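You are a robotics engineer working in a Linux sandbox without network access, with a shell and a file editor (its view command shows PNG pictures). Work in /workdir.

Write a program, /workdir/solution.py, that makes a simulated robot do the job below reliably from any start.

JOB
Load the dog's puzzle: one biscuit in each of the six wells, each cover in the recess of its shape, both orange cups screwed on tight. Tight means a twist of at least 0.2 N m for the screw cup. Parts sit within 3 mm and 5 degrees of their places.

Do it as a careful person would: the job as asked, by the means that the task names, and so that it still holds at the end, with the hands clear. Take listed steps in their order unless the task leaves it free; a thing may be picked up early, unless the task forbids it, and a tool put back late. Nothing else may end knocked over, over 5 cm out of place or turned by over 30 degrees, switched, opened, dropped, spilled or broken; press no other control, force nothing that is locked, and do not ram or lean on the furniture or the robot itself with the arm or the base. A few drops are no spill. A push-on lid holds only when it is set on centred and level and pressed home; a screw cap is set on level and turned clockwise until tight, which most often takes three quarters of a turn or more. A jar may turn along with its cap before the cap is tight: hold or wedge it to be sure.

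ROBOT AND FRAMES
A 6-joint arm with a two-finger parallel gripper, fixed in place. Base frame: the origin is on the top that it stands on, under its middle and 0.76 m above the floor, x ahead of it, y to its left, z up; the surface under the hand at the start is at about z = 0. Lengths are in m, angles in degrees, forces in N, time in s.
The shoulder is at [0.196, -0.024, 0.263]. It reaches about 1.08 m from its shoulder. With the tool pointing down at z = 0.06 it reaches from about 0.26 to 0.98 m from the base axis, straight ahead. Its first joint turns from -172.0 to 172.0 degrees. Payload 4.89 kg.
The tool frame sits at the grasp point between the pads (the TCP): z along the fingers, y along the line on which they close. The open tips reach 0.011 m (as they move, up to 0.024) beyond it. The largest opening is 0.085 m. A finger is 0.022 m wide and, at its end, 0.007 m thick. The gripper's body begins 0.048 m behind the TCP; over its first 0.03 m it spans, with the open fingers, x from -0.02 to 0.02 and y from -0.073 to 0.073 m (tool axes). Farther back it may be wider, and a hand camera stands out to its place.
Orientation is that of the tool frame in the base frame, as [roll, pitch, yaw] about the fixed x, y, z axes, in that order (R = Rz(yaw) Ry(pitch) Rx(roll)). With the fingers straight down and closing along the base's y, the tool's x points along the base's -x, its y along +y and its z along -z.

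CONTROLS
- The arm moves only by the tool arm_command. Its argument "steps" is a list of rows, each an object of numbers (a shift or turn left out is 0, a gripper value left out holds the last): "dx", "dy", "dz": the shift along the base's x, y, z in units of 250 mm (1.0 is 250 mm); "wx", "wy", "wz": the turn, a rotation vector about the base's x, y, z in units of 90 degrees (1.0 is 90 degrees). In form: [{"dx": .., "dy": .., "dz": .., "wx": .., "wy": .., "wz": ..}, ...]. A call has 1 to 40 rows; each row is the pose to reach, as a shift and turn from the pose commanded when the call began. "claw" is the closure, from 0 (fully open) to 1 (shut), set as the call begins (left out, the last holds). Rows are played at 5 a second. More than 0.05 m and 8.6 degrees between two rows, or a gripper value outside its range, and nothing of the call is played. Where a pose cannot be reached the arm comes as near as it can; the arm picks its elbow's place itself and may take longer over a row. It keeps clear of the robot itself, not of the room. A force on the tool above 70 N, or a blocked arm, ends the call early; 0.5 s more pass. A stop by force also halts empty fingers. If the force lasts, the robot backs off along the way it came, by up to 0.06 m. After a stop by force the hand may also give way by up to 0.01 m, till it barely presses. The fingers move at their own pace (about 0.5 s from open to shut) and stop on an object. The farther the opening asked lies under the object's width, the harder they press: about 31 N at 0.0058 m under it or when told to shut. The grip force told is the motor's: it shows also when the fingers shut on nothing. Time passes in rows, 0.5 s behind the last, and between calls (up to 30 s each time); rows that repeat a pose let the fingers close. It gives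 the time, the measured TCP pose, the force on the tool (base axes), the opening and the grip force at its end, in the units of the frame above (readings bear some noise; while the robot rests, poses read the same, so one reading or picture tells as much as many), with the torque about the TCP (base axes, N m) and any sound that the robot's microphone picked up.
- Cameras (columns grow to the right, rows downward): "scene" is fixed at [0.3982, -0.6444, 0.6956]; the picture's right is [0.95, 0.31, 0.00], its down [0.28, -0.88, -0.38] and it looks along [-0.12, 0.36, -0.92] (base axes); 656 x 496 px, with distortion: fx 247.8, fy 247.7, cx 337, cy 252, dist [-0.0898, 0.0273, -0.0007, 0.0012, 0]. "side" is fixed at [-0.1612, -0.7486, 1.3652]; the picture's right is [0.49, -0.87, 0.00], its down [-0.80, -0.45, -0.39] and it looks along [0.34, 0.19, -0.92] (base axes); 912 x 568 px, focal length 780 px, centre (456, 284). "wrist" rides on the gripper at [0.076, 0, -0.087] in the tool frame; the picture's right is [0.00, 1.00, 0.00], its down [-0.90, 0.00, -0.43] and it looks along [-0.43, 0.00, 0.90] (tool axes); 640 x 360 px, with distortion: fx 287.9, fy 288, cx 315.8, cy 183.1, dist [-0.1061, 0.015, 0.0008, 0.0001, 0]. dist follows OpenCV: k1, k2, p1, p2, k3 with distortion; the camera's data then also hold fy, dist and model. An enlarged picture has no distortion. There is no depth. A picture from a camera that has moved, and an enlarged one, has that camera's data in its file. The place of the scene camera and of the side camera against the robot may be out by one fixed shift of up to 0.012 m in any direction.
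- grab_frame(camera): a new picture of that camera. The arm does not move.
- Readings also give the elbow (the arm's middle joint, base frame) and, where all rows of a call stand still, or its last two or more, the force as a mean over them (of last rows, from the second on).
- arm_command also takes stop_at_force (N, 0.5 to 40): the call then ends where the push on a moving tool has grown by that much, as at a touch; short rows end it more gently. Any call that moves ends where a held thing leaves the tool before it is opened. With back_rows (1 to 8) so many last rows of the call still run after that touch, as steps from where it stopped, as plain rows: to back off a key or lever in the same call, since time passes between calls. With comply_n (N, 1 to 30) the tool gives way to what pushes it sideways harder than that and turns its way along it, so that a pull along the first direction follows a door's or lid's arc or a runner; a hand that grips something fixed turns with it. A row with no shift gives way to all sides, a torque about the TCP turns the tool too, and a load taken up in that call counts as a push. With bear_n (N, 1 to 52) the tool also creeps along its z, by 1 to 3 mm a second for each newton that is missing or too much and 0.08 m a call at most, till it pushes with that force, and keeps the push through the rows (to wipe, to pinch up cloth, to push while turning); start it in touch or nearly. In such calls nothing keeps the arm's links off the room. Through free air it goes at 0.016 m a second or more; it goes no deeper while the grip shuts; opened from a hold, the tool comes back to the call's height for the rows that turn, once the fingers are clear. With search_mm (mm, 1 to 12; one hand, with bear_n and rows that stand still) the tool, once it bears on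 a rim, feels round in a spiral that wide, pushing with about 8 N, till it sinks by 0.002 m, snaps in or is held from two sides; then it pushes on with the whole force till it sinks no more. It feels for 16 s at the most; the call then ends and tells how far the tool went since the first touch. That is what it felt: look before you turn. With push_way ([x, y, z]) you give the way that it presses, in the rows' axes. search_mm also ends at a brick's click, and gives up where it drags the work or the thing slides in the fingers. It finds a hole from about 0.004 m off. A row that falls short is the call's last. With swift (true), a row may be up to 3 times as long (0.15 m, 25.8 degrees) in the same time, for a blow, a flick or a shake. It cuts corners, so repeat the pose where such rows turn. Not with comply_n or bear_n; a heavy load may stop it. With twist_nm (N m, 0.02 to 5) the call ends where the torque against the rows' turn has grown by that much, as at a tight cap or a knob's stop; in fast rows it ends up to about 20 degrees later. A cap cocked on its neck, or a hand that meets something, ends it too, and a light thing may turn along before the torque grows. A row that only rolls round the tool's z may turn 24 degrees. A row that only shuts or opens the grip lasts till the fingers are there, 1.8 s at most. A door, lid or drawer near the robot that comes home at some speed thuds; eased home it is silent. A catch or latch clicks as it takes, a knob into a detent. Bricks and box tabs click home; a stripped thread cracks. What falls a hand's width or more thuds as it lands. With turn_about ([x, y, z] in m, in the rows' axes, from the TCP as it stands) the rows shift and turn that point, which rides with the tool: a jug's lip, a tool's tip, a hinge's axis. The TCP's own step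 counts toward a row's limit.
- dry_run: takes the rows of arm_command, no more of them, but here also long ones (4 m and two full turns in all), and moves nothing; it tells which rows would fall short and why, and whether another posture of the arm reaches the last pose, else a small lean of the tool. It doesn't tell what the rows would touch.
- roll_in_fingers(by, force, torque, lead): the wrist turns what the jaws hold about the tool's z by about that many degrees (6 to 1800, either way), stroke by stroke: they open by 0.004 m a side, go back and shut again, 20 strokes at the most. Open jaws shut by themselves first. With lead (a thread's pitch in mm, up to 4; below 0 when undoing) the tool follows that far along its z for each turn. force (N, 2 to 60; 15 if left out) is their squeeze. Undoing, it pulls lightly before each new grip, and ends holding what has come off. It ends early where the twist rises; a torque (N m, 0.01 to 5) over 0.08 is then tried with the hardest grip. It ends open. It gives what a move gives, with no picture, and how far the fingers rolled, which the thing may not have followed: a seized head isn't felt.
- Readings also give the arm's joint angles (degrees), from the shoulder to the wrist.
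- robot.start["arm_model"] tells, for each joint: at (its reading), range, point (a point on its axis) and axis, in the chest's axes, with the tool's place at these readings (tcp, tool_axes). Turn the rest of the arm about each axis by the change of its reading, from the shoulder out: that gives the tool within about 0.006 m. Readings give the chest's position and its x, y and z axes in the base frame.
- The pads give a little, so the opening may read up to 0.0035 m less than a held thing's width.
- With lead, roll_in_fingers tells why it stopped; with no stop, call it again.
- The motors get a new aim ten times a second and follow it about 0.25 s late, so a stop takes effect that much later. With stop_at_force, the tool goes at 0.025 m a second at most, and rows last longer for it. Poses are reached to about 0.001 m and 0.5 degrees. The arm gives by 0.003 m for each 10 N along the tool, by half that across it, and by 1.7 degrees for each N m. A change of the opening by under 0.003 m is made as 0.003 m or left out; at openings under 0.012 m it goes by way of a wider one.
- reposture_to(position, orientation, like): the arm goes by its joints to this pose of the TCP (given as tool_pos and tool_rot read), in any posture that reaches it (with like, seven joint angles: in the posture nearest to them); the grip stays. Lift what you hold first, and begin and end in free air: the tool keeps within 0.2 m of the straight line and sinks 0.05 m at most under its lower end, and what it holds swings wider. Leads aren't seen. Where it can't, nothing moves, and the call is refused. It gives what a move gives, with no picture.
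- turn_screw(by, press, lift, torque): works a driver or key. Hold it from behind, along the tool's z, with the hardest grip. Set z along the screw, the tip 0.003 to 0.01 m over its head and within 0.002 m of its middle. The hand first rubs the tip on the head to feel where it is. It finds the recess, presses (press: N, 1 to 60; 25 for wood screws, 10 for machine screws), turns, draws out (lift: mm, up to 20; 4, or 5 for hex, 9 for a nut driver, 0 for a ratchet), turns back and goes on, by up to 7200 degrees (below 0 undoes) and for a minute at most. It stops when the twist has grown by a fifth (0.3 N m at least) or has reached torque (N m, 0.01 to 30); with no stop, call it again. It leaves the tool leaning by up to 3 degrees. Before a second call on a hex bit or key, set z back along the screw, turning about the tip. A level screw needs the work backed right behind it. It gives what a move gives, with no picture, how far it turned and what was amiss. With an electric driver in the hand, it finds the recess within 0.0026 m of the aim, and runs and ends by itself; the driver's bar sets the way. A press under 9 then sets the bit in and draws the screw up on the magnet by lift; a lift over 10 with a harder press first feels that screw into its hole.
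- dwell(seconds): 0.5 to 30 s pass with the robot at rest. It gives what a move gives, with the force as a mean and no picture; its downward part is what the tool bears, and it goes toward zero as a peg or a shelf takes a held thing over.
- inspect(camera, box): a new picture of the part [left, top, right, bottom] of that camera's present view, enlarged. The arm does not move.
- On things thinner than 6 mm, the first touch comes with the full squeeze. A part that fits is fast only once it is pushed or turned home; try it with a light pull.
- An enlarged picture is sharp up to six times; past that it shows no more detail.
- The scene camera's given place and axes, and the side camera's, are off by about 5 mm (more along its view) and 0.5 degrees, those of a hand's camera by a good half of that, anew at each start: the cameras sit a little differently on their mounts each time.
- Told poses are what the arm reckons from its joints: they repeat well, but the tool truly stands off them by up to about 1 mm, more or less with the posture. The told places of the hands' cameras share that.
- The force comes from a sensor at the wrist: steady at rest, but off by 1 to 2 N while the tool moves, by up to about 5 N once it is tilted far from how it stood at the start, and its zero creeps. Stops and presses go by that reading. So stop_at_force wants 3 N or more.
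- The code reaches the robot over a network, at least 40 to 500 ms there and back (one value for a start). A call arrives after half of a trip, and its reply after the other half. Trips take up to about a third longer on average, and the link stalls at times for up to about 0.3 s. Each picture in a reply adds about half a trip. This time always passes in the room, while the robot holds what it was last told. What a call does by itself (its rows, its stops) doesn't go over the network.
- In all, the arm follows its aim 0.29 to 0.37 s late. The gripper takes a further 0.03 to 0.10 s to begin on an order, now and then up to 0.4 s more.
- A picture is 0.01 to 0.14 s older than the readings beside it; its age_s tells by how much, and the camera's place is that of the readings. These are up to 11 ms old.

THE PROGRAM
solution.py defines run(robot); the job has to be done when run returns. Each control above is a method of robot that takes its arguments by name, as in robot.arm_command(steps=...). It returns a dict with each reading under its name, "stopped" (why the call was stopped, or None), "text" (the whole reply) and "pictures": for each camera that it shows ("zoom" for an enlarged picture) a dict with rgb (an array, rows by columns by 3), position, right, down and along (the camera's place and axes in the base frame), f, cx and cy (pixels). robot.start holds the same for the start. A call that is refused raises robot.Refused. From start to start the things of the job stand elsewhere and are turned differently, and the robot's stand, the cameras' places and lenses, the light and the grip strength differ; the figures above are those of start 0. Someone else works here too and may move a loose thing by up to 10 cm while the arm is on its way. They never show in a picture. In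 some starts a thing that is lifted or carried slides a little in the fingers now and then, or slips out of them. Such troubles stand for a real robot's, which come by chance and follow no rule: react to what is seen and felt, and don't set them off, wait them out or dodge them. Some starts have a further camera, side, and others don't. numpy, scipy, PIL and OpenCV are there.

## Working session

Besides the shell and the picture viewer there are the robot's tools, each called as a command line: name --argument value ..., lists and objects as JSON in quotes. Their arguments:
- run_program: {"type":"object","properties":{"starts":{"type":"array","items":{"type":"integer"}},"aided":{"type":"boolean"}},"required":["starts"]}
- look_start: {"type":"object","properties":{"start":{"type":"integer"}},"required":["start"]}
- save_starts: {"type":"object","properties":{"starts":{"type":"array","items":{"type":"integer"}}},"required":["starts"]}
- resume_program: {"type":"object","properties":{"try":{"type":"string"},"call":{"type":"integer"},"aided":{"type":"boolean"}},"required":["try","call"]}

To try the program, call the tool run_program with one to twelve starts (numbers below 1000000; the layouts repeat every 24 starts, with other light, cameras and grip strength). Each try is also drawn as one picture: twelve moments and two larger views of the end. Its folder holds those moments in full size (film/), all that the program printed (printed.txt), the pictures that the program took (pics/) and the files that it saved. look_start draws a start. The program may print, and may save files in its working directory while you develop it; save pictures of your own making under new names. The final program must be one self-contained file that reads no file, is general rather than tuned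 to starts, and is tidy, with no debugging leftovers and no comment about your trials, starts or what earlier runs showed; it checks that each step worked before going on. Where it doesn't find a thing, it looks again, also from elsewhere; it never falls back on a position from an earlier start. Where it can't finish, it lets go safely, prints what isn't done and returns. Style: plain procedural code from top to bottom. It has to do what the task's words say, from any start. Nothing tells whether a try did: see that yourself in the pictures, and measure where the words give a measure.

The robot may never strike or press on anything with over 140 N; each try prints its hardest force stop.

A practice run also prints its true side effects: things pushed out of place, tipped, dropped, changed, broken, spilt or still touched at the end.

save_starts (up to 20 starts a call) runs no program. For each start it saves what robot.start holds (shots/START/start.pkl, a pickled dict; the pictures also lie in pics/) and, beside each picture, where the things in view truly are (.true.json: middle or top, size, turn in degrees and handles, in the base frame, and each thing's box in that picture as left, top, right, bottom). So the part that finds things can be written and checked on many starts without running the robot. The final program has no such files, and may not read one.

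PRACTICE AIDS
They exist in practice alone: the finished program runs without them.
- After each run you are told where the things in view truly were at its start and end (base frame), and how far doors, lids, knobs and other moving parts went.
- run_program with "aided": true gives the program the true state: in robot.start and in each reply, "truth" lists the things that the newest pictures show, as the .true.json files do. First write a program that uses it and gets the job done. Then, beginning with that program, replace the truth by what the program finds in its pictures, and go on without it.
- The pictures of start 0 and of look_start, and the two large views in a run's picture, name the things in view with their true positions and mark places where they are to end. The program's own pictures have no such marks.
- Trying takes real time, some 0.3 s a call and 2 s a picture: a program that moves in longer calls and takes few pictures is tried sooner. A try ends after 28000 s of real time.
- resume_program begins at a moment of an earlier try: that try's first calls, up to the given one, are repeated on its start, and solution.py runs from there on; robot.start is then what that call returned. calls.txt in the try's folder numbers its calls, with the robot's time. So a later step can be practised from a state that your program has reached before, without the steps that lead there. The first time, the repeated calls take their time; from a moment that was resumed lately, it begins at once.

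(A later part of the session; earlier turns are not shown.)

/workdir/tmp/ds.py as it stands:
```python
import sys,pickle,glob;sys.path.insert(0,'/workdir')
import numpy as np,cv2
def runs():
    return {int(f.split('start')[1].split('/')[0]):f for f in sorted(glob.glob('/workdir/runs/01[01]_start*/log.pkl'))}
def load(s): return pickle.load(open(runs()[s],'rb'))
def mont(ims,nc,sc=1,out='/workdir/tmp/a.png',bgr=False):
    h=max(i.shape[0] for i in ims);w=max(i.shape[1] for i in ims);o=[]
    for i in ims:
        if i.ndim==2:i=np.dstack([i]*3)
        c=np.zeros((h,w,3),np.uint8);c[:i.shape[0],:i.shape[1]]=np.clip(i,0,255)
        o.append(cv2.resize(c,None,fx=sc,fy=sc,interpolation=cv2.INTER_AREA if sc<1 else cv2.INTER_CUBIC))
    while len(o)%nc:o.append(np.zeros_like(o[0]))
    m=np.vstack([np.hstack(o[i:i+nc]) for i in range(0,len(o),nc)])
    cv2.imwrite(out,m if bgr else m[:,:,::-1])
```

```bash
cd /workdir; cat src/f_grasp.py src/g_card.py
```

```text
# ---------------------------------------------------------------- taking a part

# For each way to hold a part: its width, the opening to come down with, and the height of the tips on it.
HOLDS = {"waist": (0.019, 0.032, 0.002), "ends": (0.040, 0.053, 0.002), "knob": (0.018, 0.036, 0.013),
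         "cup": (0.059, 0.076, 0.007)}
STAND_OFF, SQUEEZE = 0.04, 0.006


def grasp_pose(pose, hold, yaw, lean, higher):
    """The tool on a part: closing across `yaw`, leaning about the closing line, its lowest corner centred."""
    width, _, height = HOLDS[hold]
    dip = 0.011 * np.sin(np.radians(lean))
    tips = pose @ turn(z=yaw) @ shift(-dip, 0, height + higher + abs(dip)) @ turn(y=lean) @ POINTING_DOWN
    return tips @ shift(z=-tip_reach(width))


def grasps_for(part):
    """Ways to take the part with a clear hand, as (hold, tool pose), the best first."""
    if part.kind == "biscuit":
        ways = [("waist", yaw, lean, 0.5 * abs(lean) + 15 * (abs(lean) > 10))
                for yaw in (0, 180) for lean in range(-48, 49, 8)]
        ways += [("ends", yaw, lean, 30 + 0.3 * abs(lean)) for yaw in (90, 270) for lean in range(-80, 81, 8)]
        lifts = np.arange(5) * 0.0015
    else:
        ways = [("cup" if part.kind == "cup" else "knob", yaw, lean, 1.5 * abs(lean))
                for yaw in range(0, 360, 15) for lean in range(-30, 31, 6)]
        lifts = (0, 0.003)
    choices = []
    for (hold, yaw, lean, cost), higher in product(ways, lifts):
        pose = grasp_pose(part.pose, hold, yaw, lean, higher)
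        cost += 0.3 * (180 - tilt_of(pose)) + 4000 * higher + 0.04 * wrist_turn(pose)
        cost += sum(60 / (1 + (angle_between(pose, miss) / 15) ** 2) for miss in part.misses)
        choices.append((cost, hold, pose))
    solids, clear = obstacles(part), []
    for cost, hold, pose in sorted(choices, key=lambda choice: choice[0]):
        if len(clear) >= 12 and cost > min(choice[0] for choice in clear):
            break
        width, opening, _ = HOLDS[hold]
        gap = min(clearance(pose, hand_spheres(opening), solids), clearance(pose, hand_spheres(width), solids))
        if gap > 0.0005 and clearance(pose @ shift(z=-STAND_OFF), hand_spheres(opening), solids) > 0.002:
            sides = clearance(shift(z=0.002) @ pose, hand_spheres(opening + 0.005), solids)
            clear.append((cost + 6000 * max(0.0, 0.003 - sides), hold, pose))
    return [choice[1:] for choice in sorted(clear, key=lambda choice: choice[0])]


def approach(part):
    """Brings the open hand in front of the best grasp that the arm can reach."""
    for hold, pose in grasps_for(part)[:12]:
        if travel(pose @ shift(z=-STAND_OFF), HOLDS[hold][1], then=[pose]):
            return hold, pose
    part.misses.append(W.tool)
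    raise Failed(f"there is no clear way to take the {part.kind}")


def draw_back():
    follow(line(W.tool, W.tool @ shift(z=-STAND_OFF), 0.015))


def close_look(part):
    return snap_close(apply(part.pose, [0, 0, 0.01]), 0.036 if part.kind == "biscuit" else 0.05)


def locate(kind):
    """Finds a loose part of this kind and leaves the hand camera close over it; gives it and the view."""
    places, doubtful = [(place, span) for span in (0.36, 0.25) for place in lookouts()], []
    while True:
        parts = [part for part in loose(kind) if sum(distance(part.pose, pose) < 0.02 for pose in doubtful) < 2]
        if W.fell_at is not None:
            place, W.fell_at = W.fell_at, None
            survey(place, 0.28)
        elif parts and len(doubtful) < 20:
            expected = parts[0]
            doubtful.append(expected.pose)
            if survey(expected.pose[:3, 3], 0.2):
                part = next((part for part in loose(kind) if distance(part.pose, expected.pose) < 0.03), expected)
                forget(part)
                view = close_look(part)
                if measure_part(part, [view]):
                    W.parts.append(part)
                    return part, view
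        elif places:
            survey(*places.pop(0))
        else:
            raise Missing(f"no loose {kind} was found")


def squeeze(width):
    """Shuts the fingers firmly on something of about this width or a little less; tells whether they hold it."""
    for asked in (width - SQUEEZE, width - 2 * SQUEEZE):
        set_opening(asked)
        if W.opening > asked + 0.0028:
            W.empty_opening = asked + 0.0012
            return W.opening < width + 0.0035
    return False


def take(kind):
    """Takes a loose part of this kind and lifts it."""
    part, view = locate(kind)
    approach(part)
    if not measure_part(part, [view, close_look(part)]):
        raise Failed(f"the {kind} is no longer where it was")
    hold, pose = approach(part)
    width, opening, _ = HOLDS[hold]
    part.misses.append(pose)
    if feel_to(pose):
        if distance(W.tool, pose) > 0.003:
            draw_back()
            raise Failed(f"the fingers met something beside the {kind}")
        rise(0.001)
    if not squeeze(width):
        set_opening(opening)
        draw_back()
        raise Failed(f"the fingers missed the {kind}")
    W.held, W.hold, W.grip = part, hold, inverse(W.tool) @ part.pose
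    rise(0.03)


def check_grip():
    """Measures how the part sits in the fingers, where it may have slid or turned."""
    kind = W.held.kind
    view = snap_close(apply(W.tool @ W.grip, [0, 0, 0.01]), 0.03 if kind == "biscuit" else 0.04)
    view.camera, view.hand = inverse(W.tool) @ view.camera, hand_solids(W.opening)
    fits = [refine(kind, [view], W.grip, 0.0015)]
    for spread in (0.002, 0.004, 0.004, 0.007):
        slid, _ = search(kind, [view], np.array([W.grip]), spread, 0.0004, SLIDING)
        slid, share = refine(kind, [view], slid, 0.001, SLIDING)
        fits.append((slid, share - 0.12))
    grip, share = max(fits, key=lambda fit: fit[1])
    if share > 0.35:
        W.grip = grip


def release():
    """Lets go of the held part where it is and draws the hand back."""
    W.held.pose, W.held = W.tool @ W.grip, None
    set_opening(HOLDS[W.hold][1])
    draw_back()


def tidy_hand():
    """Puts what the hand holds back where it lay, or else down where it is, and draws the hand up."""
    if W.held is not None:
        travel(shift(z=0.025) @ W.held.pose @ inverse(W.grip))
        feel_to(shift(z=-0.003 - (W.tool @ W.grip)[2, 3]) @ W.tool, 4.0)
        release()
    if W.tool[2, 3] < 0.09:
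        rise(0.09 - W.tool[2, 3])


def reach_over(well, height, opening):
    """Brings the upright hand over a well; gives the pose that has its tips at this height there."""
    tips = [well_pose(well, height) @ turn(z=yaw) @ POINTING_DOWN for yaw in range(0, 360, 15)]
    for pose in sorted(tips, key=wrist_turn):
        pose = pose @ shift(z=-tip_reach(opening))
        if travel(shift(z=CARRY_HEIGHT + 0.006 - height) @ pose, opening, then=[pose]):
            return pose
    raise Failed(f"there is no clear way to the {well} well")


# ---------------------------------------------------------------- making room to work

# Nearer to the first joint than this, the arm is folded too tight to feel its way.
NEAREST = 0.32


def outlines_on_table():
    """Points round the boards and the parts that lie on the table."""
    things = [(part.pose, part.kind) for part in loose() if part.score > 0.45 and not on_puzzle(part.pose[:3, 3])]
    things += [(pose, name) for name, pose in W.props.items() if name != "plate"]
    return np.vstack([apply(pose, EDGES[name][:, :3]) for pose, name in things] + [W.arm.axis])


def shoulder_gap(card):
    """The least room between the card and the shoulder while the arm works round the puzzle."""
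    middle = np.degrees(np.arctan2(W.puzzle[1, 3] - W.arm.axis[1], W.puzzle[0, 3] - W.arm.axis[0]))
    upper = np.vstack([arm_spheres(pose_of([swing, 0.5, 0.1, 0, 0, 0]))[0]
                       for swing in np.arange(max(-110, middle - 80), middle + 45, 3)])
    return (gap_to(placed(card, [card_solid()])[0], upper[:, :3]) - upper[:, 3]).min()


def look_at_card():
    """Measures the card anew; it may have stayed behind on its slide, or turned."""
    middle = apply(W.card, [0, CARD_LEAN / 2, CARD_TOP / 2])
    poses = np.array([W.card @ shift(along, back) @ turn(z=yaw) for along, back, yaw
                      in product(np.linspace(-0.14, 0.14, 29), np.linspace(-0.02, 0.02, 5), range(-12, 13, 3))])
    views = [snap() for aside in (-0.25, 0.25)
             if look_at(middle, 0.42, W.card[:3, :3] @ [aside, 0.4, -1], facing=-W.card[:3, 1], strictness=0.7)]
    return bool(views) and spot_card(views, poses)


def slide_card(goal):
    """Pinches the middle of the card's top edge and slides the card to the goal."""
    for _ in range(3):
        if not look_at_card():
            continue
        if distance(W.card, goal) < 0.008:
            return
        card, way = W.card, goal[:3, 3] - W.card[:3, 3]
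        for yaw in (0, 180):
            pinch = card @ CARD_FACE @ shift(0, SHEET - 0.002, -0.0015) @ turn(x=-90) @ turn(z=yaw) @ POINTING_DOWN
            if travel(pinch @ shift(z=-0.045), 0.035, then=[pinch, shift(*way) @ pinch]):
                if not feel_to(pinch, 3.0):
                    set_opening(0.0)
                    feel_to(shift(*way) @ W.tool, 10.0)
                    W.card = shift(*(W.tool - pinch)[:2, 3]) @ card
                    set_opening(0.035)
                follow(line(W.tool, W.tool @ shift(z=-0.06), 0.015))
                break
    if not look_at_card() or distance(W.card, goal) > 0.02:
        print("The card could not be slid to its place.")


def make_room():
    """Where the shoulder would sweep through the card, slides the card aside; it goes back at the end."""
    if W.card is None or shoulder_gap(W.card) > 0.002:
        return
    survey(max(lookouts()[:2], key=np.linalg.norm), 0.36, props=True)
    look_at_card()
    away = np.sign((W.card[:3, 3] - W.arm.axis) @ W.card[:3, 0])
    things = np.vstack([outlines_on_table(), apply(W.puzzle, EDGES["puzzle sketch"][:, :3])])
    for back in (0.004, 0.012, 0.022):
        goals = [W.card @ shift(away * along, back) for along in np.arange(0.01, 0.135, 0.005)]
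        goal = next((goal for goal in goals if shoulder_gap(goal) > 0.012), goals[-1])
        if gap_to(placed(goal, [card_solid()])[0], things).min() > 0.008:
            break
    W.card_home = W.card
    slide_card(goal)


def put_card_back():
    if W.card_home is not None:
        slide_card(W.card_home)


def range_of(well, puzzle):
    return np.linalg.norm((apply(puzzle, [*WELLS[well], 0]) - W.arm.axis)[:2])


def puzzle_can_slide(goal):
    """Whether the puzzle's way to the goal is clear, with room left for the hand beside the card."""
    things, rim = outlines_on_table(), EDGES["puzzle sketch"][:, :3] * [1, 1, 0]
    least = min(0.008, gap_to(placed(W.puzzle, puzzle_solids())[0], things).min() - 0.001)
    return all(gap_to(placed(pose, puzzle_solids())[0], things).min() > least
               and all(gap_to(solid, apply(pose, rim)).min() > 0.02 for solid in STAND + card_solids())
               for pose in line(W.puzzle, goal, 0.02))


def slide_puzzle(goal):
    """Slides the puzzle to the goal by the neck that is farther from the robot."""
    neck = max(NECKS, key=lambda neck: range_of(neck, W.puzzle))
    look_into(neck)
    if not feel_to(reach_over(neck, PUZZLE_TOP + 0.003, 0.07)) and squeeze(2 * NECK_RADIUS):
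        grip = inverse(W.tool) @ W.puzzle
        feel_to(shift(z=W.puzzle[2, 3] - goal[2, 3]) @ goal @ inverse(grip), 25.0)
        set_puzzle(W.tool @ grip)
    set_opening(0.07)
    draw_back()
    look_into(neck)


def bring_in_reach(well):
    """If this well is too near the robot, slides the puzzle out as little as will do for all wells."""
    if range_of(well, W.puzzle) > NEAREST - 0.005:
        return
    goals = sorted(pose_grid(W.puzzle, 0.13, 0.01, range(-20, 21, 5)),
                   key=lambda goal: distance(goal, W.puzzle) + 0.001 * angle_between(goal, W.puzzle))
    for goal in goals:
        if min(range_of(name, goal) for name in WELLS) > NEAREST and puzzle_can_slide(goal):
            if W.puzzle_home is None:
                W.puzzle_home = W.puzzle
            slide_puzzle(goal)
            return


def put_puzzle_back():
    home, W.puzzle_home = W.puzzle_home, None
    if home is not None and puzzle_can_slide(home):
        slide_puzzle(home)
```

```bash
cd /workdir; cat src/h_job.py src/z_debug.py
```

```text
# ---------------------------------------------------------------- loading the puzzle

TIGHT_TWIST = 0.32


def line_up(goals_now):
    """Carries the held part over its place and measures both again till they agree.

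    goals_now gives the tool poses that would put the part in its place; the chosen one is returned.
    """
    def over(goal):
        return shift(z=CARRY_HEIGHT + 0.001 - (goal @ W.grip)[2, 3]) @ goal

    just_found = False
    for _ in range(5):
        for goal in sorted(goals_now(), key=lambda goal: 180 - tilt_of(goal) + 0.1 * wrist_turn(goal)):
            if travel(over(goal), then=[goal]):
                break
        else:
            raise Failed(f"there is no clear way to bring the {W.held.kind} to its place")
        check_grip()
        if not check_puzzle() and not just_found:
            find_puzzle_again()
            just_found = True
            continue
        better = min(goals_now(), key=lambda other: angle_between(other, goal) + 200 * distance(other, goal))
        if distance(better, goal) < 0.006 and angle_between(better, goal) < 6:
            follow(line(W.tool, shift(z=0.014) @ better, 0.008, 2.0))
            return better
    raise Failed(f"the {W.held.kind} could not be lined up with its place")


def lower_into(goals_now, slack):
    """Lowers the held part till it is within `slack` of the depth of its place, feeling for the hole if need be."""
    for _ in range(4):
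        goal = line_up(goals_now)
        feel_to(goal, 4.0)
        if W.tool[2, 3] - goal[2, 3] > slack:
            note(W.robot.arm_command(steps=[{}] * 3, bear_n=8, search_mm=4, push_way=[0, 0, -1]))
        if W.tool[2, 3] - goal[2, 3] < slack:
            return
        rise(0.02)
    raise Failed(f"the {W.held.kind} would not go into its place")


def top_over(well, height):
    """Touches what sits on a well with the shut fingers; gives how far its top is over this height."""
    pose = reach_over(well, height, 0.0)
    feel_to(shift(z=-0.006) @ pose, 3.0)
    top = W.tool[2, 3] - pose[2, 3]
    rise(0.025)
    return top


def holds_biscuit(well):
    """Looks straight into a well, and notes the biscuit if one lies in it.

    The floor of an empty well shows only soft shadows; a biscuit has small dark dots and sharp edges.
    """
    def near_well():
        return [part for part in loose("biscuit") if np.linalg.norm((part.pose - floor)[:2, 3]) < 0.03]

    look_into(well)
    floor = well_pose(well, WELL_FLOOR)
    view = snap_close(floor[:3, 3], 0.034)
    x, y = np.meshgrid(*[np.linspace(-0.02, 0.02, 161)] * 2)
    grey = sample(view.image, project(view, apply(floor, np.dstack([x, y, np.full_like(x, BISCUIT_TOP)])))).mean(axis=2)
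    dots = cv2.GaussianBlur(grey, (0, 0), 4) - cv2.GaussianBlur(grey, (0, 0), 2)
    if dots[np.hypot(x, y) < 0.013].max() < 0.088:
        return False
    pose, _ = search("sunk biscuit", [view], pose_grid(floor, 0.004, 0.001, range(0, 180, 4)), 0.0012, 0.0005)
    if refine("sunk biscuit", [view], pose, 0.001)[1] < 0.6:
        survey(floor[:3, 3], 0.2)
        if any(measure_part(part, [close_look(part)]) for part in near_well()):
            return False
    for part in near_well():
        forget(part)
    W.parts.append(SimpleNamespace(kind="biscuit", pose=pose, score=1.0, well=well, misses=[]))
    return True


def take_biscuit():
    """Takes a biscuit squarely by its waist; one that can't be had so is first rested on the puzzle."""
    def rests():
        middle = apply(W.grip, [0, 0, BISCUIT_TOP / 2])
        poses = [W.puzzle @ shift(x, 0, PUZZLE_TOP + 0.005) @ turn(z=yaw) @ turn(y=lean) @ POINTING_DOWN
                 @ shift(*-middle) for x in (-0.044, 0.044) for yaw in range(0, 360, 30) for lean in range(-60, 61, 10)]
        return [pose for pose in poses if tilt_of(pose @ W.grip) < 18]

    for _ in range(3):
        take("biscuit")
        if W.hold == "waist" and tilt_of(W.grip) > 170:
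            return
        part = W.held
        feel_to(line_up(rests), 3.0)
        release()
        part.misses, part.score = [], 1.0
    raise Failed("no biscuit could be taken by its waist")


def load_biscuit(well):
    def goals_now():
        middle = apply(W.grip, [0, 0, BISCUIT_TOP / 2])
        mouth = well_pose(well, (NECK_TOP if well in NECKS else LEDGE) - 0.0005)
        return [mouth @ turn(z=yaw) @ POINTING_DOWN @ shift(*-middle) for yaw in range(0, 360, 30)]

    if W.dropped and holds_biscuit(well):
        return
    take_biscuit()
    lower_into(goals_now, 0.0025)
    dropped, W.dropped = W.dropped, True
    let_fall()
    set_opening(W.opening + 0.006)
    draw_back()
    if not holds_biscuit(well):
        raise Failed("the biscuit does not lie in its well")
    W.dropped, W.fell_at = dropped, None


def fit_cover(kind):
    def goals_now():
        sides = COVERS[kind][0] or 12
        return [well_pose(kind, LEDGE - 0.002) @ turn(z=360 * side / sides) @ inverse(W.grip) for side in range(sides)]

    take(kind)
    cover = W.held
    lower_into(goals_now, 0.005)
    release()
    if not -0.003 < top_over(kind, LEDGE + KNOB_TOP) < 0.0018:
        raise Failed("the cover does not sit down in its recess")
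    cover.well = kind


def twist_tight():
    """Turns the cup in small steps, bearing on it to hold the puzzle, till the wrist reads a tight twist."""
    twist = 0.0
    set_opening(0.0)
    if abs(W.opening - 2 * CUP_RADIUS) < 0.004:
        note(W.robot.arm_command(steps=[{}] * 3, bear_n=10))
        slack = W.reply["moment"][2]
        for _ in range(16):
            note(W.robot.arm_command(steps=[{"wz": -3 / 90}] * 3, bear_n=10))
            twist = W.reply["moment"][2] - slack
            if twist > TIGHT_TWIST or W.reply["stopped"]:
                break
    set_opening(HOLDS["cup"][1])
    draw_back()
    return twist > TIGHT_TWIST


def roll_cup(neck, cup, degrees):
    """Rolls the cup on its neck till the twist rises or, turned the other way, till it comes off."""
    _, opening, tips = HOLDS["cup"]
    if feel_to(reach_over(neck, cup.pose[2, 3] - W.puzzle[2, 3] + tips + 0.002, opening)):
        draw_back()
        raise Failed("the fingers met something beside the cup")
    limit = {"torque": 0.08} if degrees > 0 else {}
    note(W.robot.roll_in_fingers(by=degrees, force=25, lead=CUP_PITCH_MM * int(np.sign(degrees)), **limit))


def screw_cup(neck):
    def goals_now():
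        return [well_pose(neck, NECK_TOP - 0.008) @ turn(z=yaw) @ inverse(W.grip) for yaw in range(0, 360, 30)]

    cup = next((part for part in W.parts if part.kind == "cup" and part.well == neck), None)
    if cup is None:
        take("cup")
        cup = W.held
        lower_into(goals_now, 0.005)
        cup.well = neck
        release()
    else:
        look_into(neck)
    roll_cup(neck, cup, 720)
    cup.pose = well_pose(neck, CUP_HOME)
    tight = twist_tight()
    check_puzzle()
    top = top_over(neck, CUP_HOME + CUP_TOP)
    if tight and abs(top) < 0.0018:
        return
    cup.pose = well_pose(neck, CUP_HOME + top)
    if tight or top > 0.0065:
        roll_cup(neck, cup, -720)
        set_opening(HOLDS["cup"][1])
    if tight or not -0.004 < top < 0.0065:
        cup.well = None
    raise Failed("the cup is not screwed down tight")


def screw_last_cup(neck):
    """The puzzle is slid by this neck, so it goes back to its own place before the neck is capped."""
    put_puzzle_back()
    screw_cup(neck)


def attempt(step, well, tries=7):
    """Does one step of the job, beginning it anew after a mishap; tells whether it worked."""
    for _ in range(tries):
        try:
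            tidy_hand()
            bring_in_reach(well)
            step(well)
            return True
        except (Failed, W.robot.Refused) as trouble:
            print(f"At the {well} well: {trouble}.")
            if isinstance(trouble, Missing):
                break
    return False


def load_puzzle(undone):
    """Does the steps in the order that the card gives, striking each from `undone` once it is checked."""
    find_scene()
    make_room()
    calibrate_camera()
    for place in lookouts()[:2]:
        survey(place, 0.36, props=True)
    # The wells farthest from the biscuits come first, so that no biscuit is carried over a full well.
    source = np.median([part.pose[:3, 3] for part in loose("biscuit")[:6]] or [W.arm.axis], axis=0)
    wells = sorted(WELLS, key=lambda well: -np.linalg.norm(well_pose(well, 0)[:3, 3] - source))
    for well in wells + wells:
        if ("biscuit", well) in undone and attempt(load_biscuit, well):
            undone.remove(("biscuit", well))
    for well in COVERS:
        if ("biscuit", well) not in undone and attempt(fit_cover, well):
            undone.remove(("cover", well))
    inner, outer = sorted(NECKS, key=lambda neck: range_of(neck, W.puzzle))
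    for well, step in ((inner, screw_cup), (outer, screw_last_cup)):
        if ("biscuit", well) not in undone and attempt(step, well):
            undone.remove(("cup", well))


def run(robot):
    vars(W).update(robot=robot, arm=arm_measures(robot.start), random=np.random.default_rng(0), mountings=[],
                   mount_error=np.eye(4), puzzle=None, puzzle_home=None, card=None, card_home=None, props={},
                   prop_scores={}, parts=[], held=None, fell_at=None, dropped=False)
    note(robot.start)
    W.lens = make_view(robot.start["pictures"]["wrist"])
    undone = [(thing, well) for well in WELLS for thing in ("biscuit", "cup" if well in NECKS else "cover")]
    for step in (lambda: load_puzzle(undone), tidy_hand, put_card_back, lambda: rise(0.06)):
        try:
            step()
        except (Failed, robot.Refused) as trouble:
            print(f"Stopped: {trouble}.")
    for thing, well in undone:
        print(f"Not done: the {thing} of the {well} well.")
    if not undone:
        print("The puzzle is loaded.")


# ---- development harness (not part of the final program)
import pickle as _pk, time as _time
np.set_printoptions(precision=1, suppress=True, linewidth=220)
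_log = open("log.txt", "w"); _depth = [0]; _dump = []; _truth = {}
def _f(x):
    if isinstance(x, np.ndarray) and x.shape == (4, 4):
        return f"<{x[0,3]*1e3:.1f} {x[1,3]*1e3:.1f} {x[2,3]*1e3:.1f} y{np.degrees(np.arctan2(x[1,0],x[0,0])):.1f} t{min(tilt_of(x),180-tilt_of(x)):.1f}>"
    if isinstance(x, np.ndarray): return str(x * 1e3) if x.size < 7 else f"arr{x.shape}"
    if isinstance(x, (float, np.floating)): return f"{x:.4g}"
    if isinstance(x, SimpleNamespace): return f"{x.kind}{_f(x.pose)}s{x.score:.2f}" if hasattr(x, "kind") else f"v{getattr(x,'n','')}"
    if isinstance(x, (tuple, list)): return "(" + ",".join(map(_f, x[:8])) + ")"
    return "fn" if callable(x) else str(x)
def _w(*a): print(" " * _depth[0], *a, file=_log, flush=True)
def _wrap(name, quiet_in=(), short=None, silent=False):
    g = globals()[name]
    def f(*a, **k):
        mute = silent or any(n in _stack for n in quiet_in)
        if not mute and short is None: _w(f"[{W.reply.get('t',0) if hasattr(W,'reply') else 0:.0f}s #{_calls[0]}]", name, *map(_f, a))
        _stack.append(name); _depth[0] += 1
        try: r = g(*a, **k)
        except Failed as e:
            if not mute and not getattr(e, "told", 0): _w("FAILED", name, e); e.told = 1
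            raise
        finally: _stack.pop(); _depth[0] -= 1
        if not mute and short is not None: _w(name, short(a, r))
        elif not mute and r is not None: _w(" ->", name, _f(r))
        return r
    globals()[name] = f
_stack = []; _calls = [0]
def _true_held():
    if not _truth.get("t") or W.held is None: return ""
    c = apply(W.tool @ W.grip, [0, 0, {"biscuit": .006, "cup": .0115}.get(W.held.kind, .0155)])
    t = min(_truth["t"], key=lambda t: np.linalg.norm(np.array(t["centre"]) - c))
    return f"TRUE {t['name']} d{(np.array(t['centre']) - c) * 1e3} tilt {t.get('tilt')} yaw {t.get('yaw')} est {_f(W.tool @ W.grip)}"
for _n in "find_scene make_room slide_card calibrate_camera survey load_biscuit fit_cover screw_cup take line_up find_puzzle_again twist_tight slide_puzzle".split(): _wrap(_n)
for _n in "parts_in note_props check_puzzle".split(): _wrap(_n, silent=True)
_wrap("search", ("parts_in", "note_props", "check_grip"), lambda a, r: f"{a[0]} {_f(a[1])} {_f(r)}")
_wrap("refine", ("parts_in",), lambda a, r: f"{a[0]} {_f(r)}")
_wrap("note_parts", (), lambda a, r: " ".join(f"{p.kind[:3]}({p.pose[0,3]*1e3:.0f},{p.pose[1,3]*1e3:.0f} {p.score:.2f})" for p in W.parts if not p.well))
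_wrap("approach", (), lambda a, r: f"{_f(r)} {posture_of(r[1])}")
_wrap("look_at", (), lambda a, r: f"{r} {posture_of(W.tool)}")
_wrap("holds_biscuit", (), lambda a, r: f"{a[0]} {r}")
_wrap("measure_part", (), lambda a, r: f"{r}")
_wrap("top_over", (), lambda a, r: f"{a[0]} {r*1e3:.1f}")
_wrap("feel_to", (), lambda a, r: f"{r} goal {_f(a[0])} at {_f(W.tool)} F {W.reply['wrist_force']}")
_wrap("check_grip", (), lambda a, r: f"grip {_f(W.grip)} {W.opening} {_true_held()}")
_wrap("set_opening", (), lambda a, r: f"{a[0]:.4f} -> {W.opening} {W.reply['grasp_force']}N")
_mv = make_view
def make_view(picture):
    v = _mv(picture); v.n = _calls[0]
    _dump.append(dict(n=v.n, stack=list(_stack), pic={k: x for k, x in picture.items() if k != "rgb"}, tool=W.tool, opening=W.opening,
                      he=W.mount_error, puzzle=W.puzzle, card=W.card, props=dict(W.props), grip=W.grip.copy() if W.held else None, white=getattr(W, "white", None),
                      held=W.held.kind if W.held else None, parts=[(p.kind, p.pose, p.score, p.well) for p in W.parts], truth=_truth.get("t")))
    return v
_SKIP = ("t:", "tool_rot", "joint", "elbow", "chest", "wrist_force", "picture")
class _Robot:
    def __init__(s, r): s.r = r; s.start = r.start; s.Refused = r.Refused
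    def __getattr__(s, n):
        def f(**k):
            _calls[0] += 1
            if W.reply.get("t", 0) > 1500: raise RuntimeError("dev time cap")
            try: r = getattr(s.r, n)(**k)
            except s.Refused as e: _w("REFUSED", n, e); raise
            if r.get("truth"): _truth["t"] = r["truth"]
            tx = " ".join(l for l in r["text"].split("\n") if not l.startswith(_SKIP))
            if n == "roll_in_fingers" or "search_mm" in k: _w("!!", f"#{_calls[0]}", n, tx[:700])
            elif "bear_n" in k: _w("bear", r["tool_pos"], r["tool_rot"][2], r["moment"], r.get("mean force"), r["stopped"] or "")
            elif (r.get("stopped") and "as was asked" not in r["stopped"]) or "out of reach" in tx or "sound" in tx or "thud" in tx or "heard" in tx:
                _w("!!", f"#{_calls[0]}", n, tx[:400])
            if n == "dry_run" and "would fall short" in r["text"]: _w("dry:", r["text"][:130].replace("\n", " "))
            return r
        return f
_run = run
def run(robot):
    t0, c0 = _time.time(), _time.process_time()
    try: _run(_Robot(robot))
    finally:
        _w("END", f"robot {W.reply.get('t')} real {_time.time() - t0:.0f} cpu {_time.process_time() - c0:.0f} calls {_calls[0]} pics {len(_dump)}")
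        _pk.dump(_dump, open("dump.pkl", "wb"))
```

View /workdir/start0/pics/000_side.png

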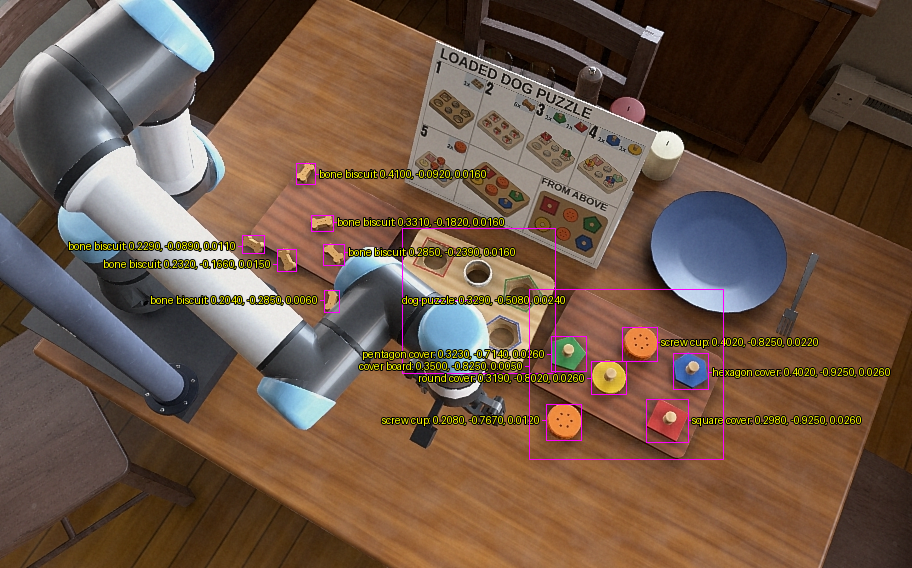

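```bash
cd /workdir; cat tmp/lib.py tmp/ed.py tmp/sh.py tmp/tr.py; sed -n 1,90p runs/015_start72/log.txt | cut -c1-220
```

```text
import sys,glob,types,pickle,json,os,time
from ds import *
src=''.join(open(f).read() for f in sorted(glob.glob('/workdir/src/[a-y]_*.py')))
exec(compile(src,'sol','exec'),globals())
np.set_printoptions(precision=2,suppress=True,linewidth=200)
def run_dir(name): return sorted(glob.glob(f'/workdir/runs/{name}*'))[-1]
def dump(name):
    d=run_dir(name); D=pickle.load(open(d+'/dump.pkl','rb'))
    P=[f for f in sorted(glob.glob(d+'/pics/*.png'),key=lambda f:int(os.path.basename(f).split('_')[0])) if 'wrist' in f or 'zoom' in f]
    js=[json.load(open(f[:-4]+'.json')) for f in P]
    k=0
    for e in D:
        for j in range(k,len(P)):
            c=js[j]; c=c.get('camera',c) if isinstance(c.get('camera'),dict) else c
            if np.allclose(c['position'],e['pic']['position'],atol=2e-4) and abs(c['f']-e['pic']['f'])<1: e['file']=P[j];k=j+1;break
    return D
def restore(e,start=None):
    vars(W).update(random=np.random.default_rng(0),mount_error=e['he'],puzzle=e['puzzle'],card=e['card'],props=dict(e['props']),prop_scores={},white=e['white'],
       parts=[SimpleNamespace(kind=k,pose=p,score=s,well=w,misses=[]) for k,p,s,w in e['parts']],held=None,fell_at=None,dropped=False,puzzle_home=None,opening=e['opening'],reading=e['tool'],tool=e['tool'],mountings=[],grip=e['grip'])
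    if not hasattr(W,'arm'): W.arm=arm_measures(pickle.load(open('/workdir/shots/0/start.pkl','rb')))
    if e['held']: W.held=min((p for p in W.parts if p.kind==e['held']),key=lambda p:(p.well is not None,-p.score))
    rgb=cv2.imread(e['file'])[:,:,::-1].copy()
    v=make_view({**e['pic'],'rgb':rgb});v.rgb=rgb;return v
def draw(v,model,pose,im=None,col=(255,0,255),screens=[]):
    im=v.rgb.copy() if im is None else im
    e=unhidden(EDGES[model],pose,v,screens);p=apply(pose,e[:,:3]);n=e[:,3:6]@pose[:3,:3].T
    for q in project(v,p[facing_right(e,p,n,v)]):cv2.circle(im,(int(q[0]*8),int(q[1]*8)),12,col,-1,cv2.LINE_AA,3)
    return im
def yaw_of(p):return np.degrees(np.arctan2(p[1,0],p[0,0]))
def wrap(a,p=360):return (a+p/2)%p-p/2
def fp(x): return f"<{x[0,3]*1e3:.1f} {x[1,3]*1e3:.1f} {x[2,3]*1e3:.1f} y{yaw_of(x):.1f} t{min(tilt_of(x),180-tilt_of(x)):.1f}>"
def sub(f,a,b):
    f='/workdir/src/'+[x for x in __import__('os').listdir('/workdir/src') if x.startswith(f+'_')][0]
    s=open(f).read(); assert s.count(a)==1,(f,s.count(a),a); open(f,'w').write(s.replace(a,b))
def subfn(f,name,new):
    import re
    f='/workdir/src/'+[x for x in __import__('os').listdir('/workdir/src') if x.startswith(f+'_')][0]
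    s=open(f).read(); i=s.index(f'def {name}('); m=re.search(r'\n\n\n(?=\S)|\n*\Z',s[i:]); 
    open(f,'w').write(s[:i]+new.strip('\n')+s[i+m.start():] if new else s[:i]+s[i+m.end():])
# sh.py run ncol scale n1 n2 ... (ranges a-b)
from lib import *
D=dump(sys.argv[1]); want=[]
for a in sys.argv[4:]:
    lo,hi=(a.split('-')*2)[:2] if '-' in a else (a,a)
    want+=[e for e in D if int(lo)<=e['n']<=int(hi) and 'file' in e]
ims=[]
for e in want:
    im=cv2.imread(e['file'])[:,:,::-1].copy(); im=cv2.resize(im,(640,360),interpolation=cv2.INTER_AREA)
    cv2.putText(im,f"{e['n']} {e['stack'][-1] if e['stack'] else ''}",(5,25),0,0.8,(255,255,0),2); ims.append(im)
mont(ims,int(sys.argv[2]),float(sys.argv[3]))
import json,glob,numpy as np
def truth(s):
    out=[]
    for f in glob.glob(f'/workdir/shots/{s}/pics/*.true.json'):
        for t in json.load(open(f))['things']:
            if not any(o['name']==t['name'] and o['centre']==t['centre'] for o in out): out.append(t)
    return out
if __name__=='__main__':
  names=set()
  for s in range(24):
    T=truth(s)
    names|={(t['name'],tuple(t['size'])) for t in T}
    p=[t for t in T if t['name']=='dog puzzle'][0]
    b=[t for t in T if t['name']=='bone biscuit']
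    c=[t for t in T if 'cover' in t['name'] and 'board' not in t['name'] or 'cup' in t['name']]
    r=lambda t:np.hypot(*t['centre'][:2])
    a=lambda t:np.degrees(np.arctan2(t['centre'][1],t['centre'][0]))
    print(s,p['centre'],p['yaw'],'nb',len(b),'tilt',[t['tilt'] for t in b if t['tilt']],'r %.2f-%.2f'%(min(map(r,b)),max(map(r,b))),'az %.0f..%.0f'%(min(map(a,b)),max(map(a,b))),'| nc',len(c),'tilt',[(t['name'],t['tilt']) for t in c if t['tilt']],'r %.2f-%.2f'%(min(map(r,c)),max(map(r,c))),'az %.0f..%.0f'%(min(map(a,c)),max(map(a,c))), 'zmin',min(t['foot_top_z'][0] for t in T))
  for n in sorted(names):print(n)
 [0s #0] find_scene
  search puzzle sketch (v3,v5,v7,v9) (<329.9 -507.3 0.0 y94.6 t0.0>,0.6546)
  search puzzle (v3,v5,v7,v9) (<326.9 -508.6 0.0 y96.0 t0.0>,0.2067)
  search puzzle (v3,v5,v7,v9) (<328.1 -508.1 0.0 y-85.3 t0.0>,0.7451)
  refine puzzle (<329.1 -508.0 0.0 y-85.3 t0.0>,0.9722)
  search card (v3,v5,v7,v9) (<500.3 -480.9 0.0 y-87.9 t60.5>,0.6758)
  refine card (<500.1 -480.8 0.0 y-88.0 t60.5>,0.7979)
 [17s #9] make_room
 [17s #9] calibrate_camera
  look_at True [-76.2   0.6   0.3   0.   -0.  -44.2]
  look_at True [-73.2   0.6   0.1   0.   -0.  -41.2]
  look_at True [ -74.5    0.5    0.1    0.    -0.  -162.4]
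   dry: would fall short: row 14, 15, 16, 17, 18 (row 14: joint 6 at its end (1 is at the shoulder); short by 0.003 m and 165.0 degrees; a
   dry: would fall short: row 14, 15, 16 (row 14: joint 6 at its end (1 is at the shoulder); short by 0.004 m and 167.0 degrees; another p
   dry: would fall short: row 15, 16, 17, 18, 19 (row 15: joint 6 at its end (1 is at the shoulder); short by 0.003 m and 163.0 degrees; a
   dry: would fall short: row 15, 16, 17 (row 15: joint 6 at its end (1 is at the shoulder); short by 0.004 m and 167.0 degrees; another p
   dry: would fall short: row 15, 16, 17 (row 15: joint 6 at its end (1 is at the shoulder); short by 0.003 m and 166.0 degrees; another p
   dry: would fall short: row 15, 16, 17, 18, 19 (row 15: joint 6 at its end (1 is at the shoulder); short by 0.002 m and 161.0 degrees; a
   dry: would fall short: row 15, 16, 17, 18, 19 (row 15: joint 6 at its end (1 is at the shoulder); short by 0.002 m and 161.0 degrees; a
   dry: would fall short: row 16, 17, 18, 19, 20 (row 16: joint 6 at its end (1 is at the shoulder); short by 0.003 m and 161.0 degrees; a
  look_at False [ -74.6    0.5    0.1   -0.3    0.2 -162.4]
  refine puzzle (<328.2 -507.7 0.0 y-85.3 t0.0>,0.9676)
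  refine puzzle (<328.2 -507.7 0.0 y-85.3 t0.0>,0.9678)
 [39s #26] survey [ 339.9 -837.5    0. ] 0.36
  look_at True [ -82.2    0.8    0.3  -14.8    2.8 -160.3]
   refine large board (<349.2 -824.3 0.0 y90.2 t0.0>,0.5652)
   refine plate (<643.3 -877.7 0.0 y2.0 t0.0>,0.4792)
  note_parts cup(209,-767 0.81) hex(402,-925 0.80) cup(402,-825 0.80) pen(323,-717 0.78) rou(317,-801 0.76) squ(297,-925 0.76)
  -> survey True
 [45s #29] survey [ 316.5 -177.9    0. ] 0.36
  look_at True [-38.5   0.3   0.3  -1.  -15.  -93.9]
   refine small board (<334.3 -195.6 0.0 y88.8 t0.0>,0.6444)
  note_parts bis(331,-181 0.68) bis(285,-238 0.67) bis(408,-92 0.66) bis(234,-167 0.52) bis(231,-87 0.44) cup(209,-767 0.81) hex(402,-925 0.80) cup(402,-825 0.80) pen(323,-717 0.78) rou(317,-801 0.76) squ(297,-925 0.76)
  -> survey True
 [58s #33] load_biscuit pentagon
  [58s #33] take biscuit
   [58s #33] survey [ 331.  -181.1   10. ] 0.2
    look_at True [-37.4   0.3   0.1  -1.  -15.  -93.8]
    note_parts bis(332,-180 0.74) bis(285,-238 0.58) bis(230,-86 0.31) cup(209,-767 0.81) hex(402,-925 0.80) cup(402,-825 0.80) pen(323,-717 0.78) rou(317,-801 0.76) squ(297,-925 0.76) bis(408,-92 0.66)
    -> survey True
    search biscuit (v37) (<331.4 -179.3 9.4 y132.8 t11.2>,0.7257)
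    refine biscuit (<330.1 -180.9 10.2 y132.8 t1.2>,0.8235)
    refine biscuit (<329.9 -181.0 10.0 y132.8 t0.0>,0.8235)
   measure_part True
   approach (waist,<329.9 -181.0 36.4 y132.8 t0.0>) [-58.2   0.3   0.    0.    0.  -10.9]
    search biscuit (v37,v40) (<329.9 -180.6 10.9 y132.8 t2.1>,0.7222)
    refine biscuit (<329.8 -180.9 11.0 y132.8 t1.0>,0.9032)
    refine biscuit (<330.0 -181.2 10.0 y132.8 t0.0>,0.9032)
   measure_part True
   approach (waist,<330.0 -181.2 36.4 y132.8 t0.0>) [-58.2   0.3   0.    0.    0.  -11. ]
   feel_to False goal <330.0 -181.2 36.4 y132.8 t0.0> at <330.0 -181.2 36.4 y132.8 t0.0> F [-0.4, -0.3, 0.2]
   set_opening 0.0130 -> 0.0187 16.6N
  [80s #45] line_up fn
    refine biscuit (<-0.7 0.7 26.4 y-0.6 t0.0>,0.7931)
    refine biscuit (<3.2 0.0 22.1 y-0.1 t3.4>,0.7258)
    refine biscuit (<-2.6 0.0 38.5 y0.7 t21.7>,0.3091)
    refine biscuit (<14.8 0.0 24.7 y-6.5 t50.8>,0.5323)
    refine biscuit (<13.0 0.0 25.9 y-2.2 t53.3>,0.5536)
   check_grip grip <-0.7 0.7 26.4 y-0.6 t0.0> 0.0187 TRUE bone biscuit d[ 0.2 -0.6  0.7] tilt 0 yaw 125.0 est <380.8 -591.4 67.3 y125.5 t0.0>
    refine puzzle (<328.2 -508.1 0.0 y-85.5 t0.0>,0.8442)
    refine puzzle (<328.1 -508.3 -0.9 y-85.5 t0.0>,0.8442)
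   -> line_up <378.9 -592.3 48.0 y124.5 t0.0>
  feel_to False goal <378.9 -592.3 48.0 y124.5 t0.0> at <378.9 -592.3 48.0 y124.5 t0.0> F [0.3, 0.5, 0.2]
  set_opening 0.0247 -> 0.0248 0.0N
   look_at True [-71.4   0.7   0.1  14.8  -2.5  -9.5]
    refine puzzle (<327.6 -508.2 -0.9 y-85.3 t0.0>,0.8378)
    refine puzzle (<327.6 -508.2 -0.9 y-85.3 t0.0>,0.84)
   search sunk biscuit (v57) (<378.8 -591.4 8.1 y-56.1 t0.0>,0.6852)
   refine sunk biscuit (<378.7 -591.1 8.1 y-56.6 t0.0>,0.8088)
  holds_biscuit pentagon True
 [98s #58] load_biscuit hexagon
  [98s #58] take biscuit
   [98s #58] survey [408.4 -92.4  10. ] 0.2
    look_at True [-31.2   0.4   0.1  14.4  -4.2 -15.9]
    note_parts bis(411,-88 0.75) bis(286,-238 0.54) cup(209,-767 0.81) hex(402,-925 0.80) cup(402,-825 0.80) pen(323,-717 0.78) rou(317,-801 0.76) squ(297,-925 0.76) bis(230,-86 0.31)
    -> survey True
    search biscuit (v62) (<410.9 -89.3 9.7 y-1.6 t10.4>,0.7512)
    refine biscuit (<409.7 -91.0 9.8 y-1.3 t0.3>,0.8235)
    refine biscuit (<409.7 -91.1 10.0 y-1.3 t0.0>,0.8235)
   measure_part True
   approach (waist,<409.7 -91.1 36.4 y178.7 t0.0>) [-36.3   0.3   0.   -0.    0.  -35. ]
    search biscuit (v62,v65) (<409.8 -92.7 7.5 y-1.4 t8.3>,0.4206)
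    refine biscuit (<409.0 -91.4 9.8 y-1.3 t4.5>,0.5242)
   measure_part False
   FAILED take the biscuit is no longer where it was
 [111s #66] load_biscuit hexagon
  [111s #66] take biscuit
   [111s #66] survey [409.7 -91.1  10. ] 0.2
    look_at True [-31.    0.4   0.1  14.4  -4.2 -15.9]
    note_parts bis(327,-116 0.52) bis(286,-238 0.48) cup(209,-767 0.81) hex(402,-925 0.80) cup(402,-825 0.80) pen(323,-717 0.78) rou(317,-801 0.76) squ(297,-925 0.76) bis(230,-86 0.31)
```

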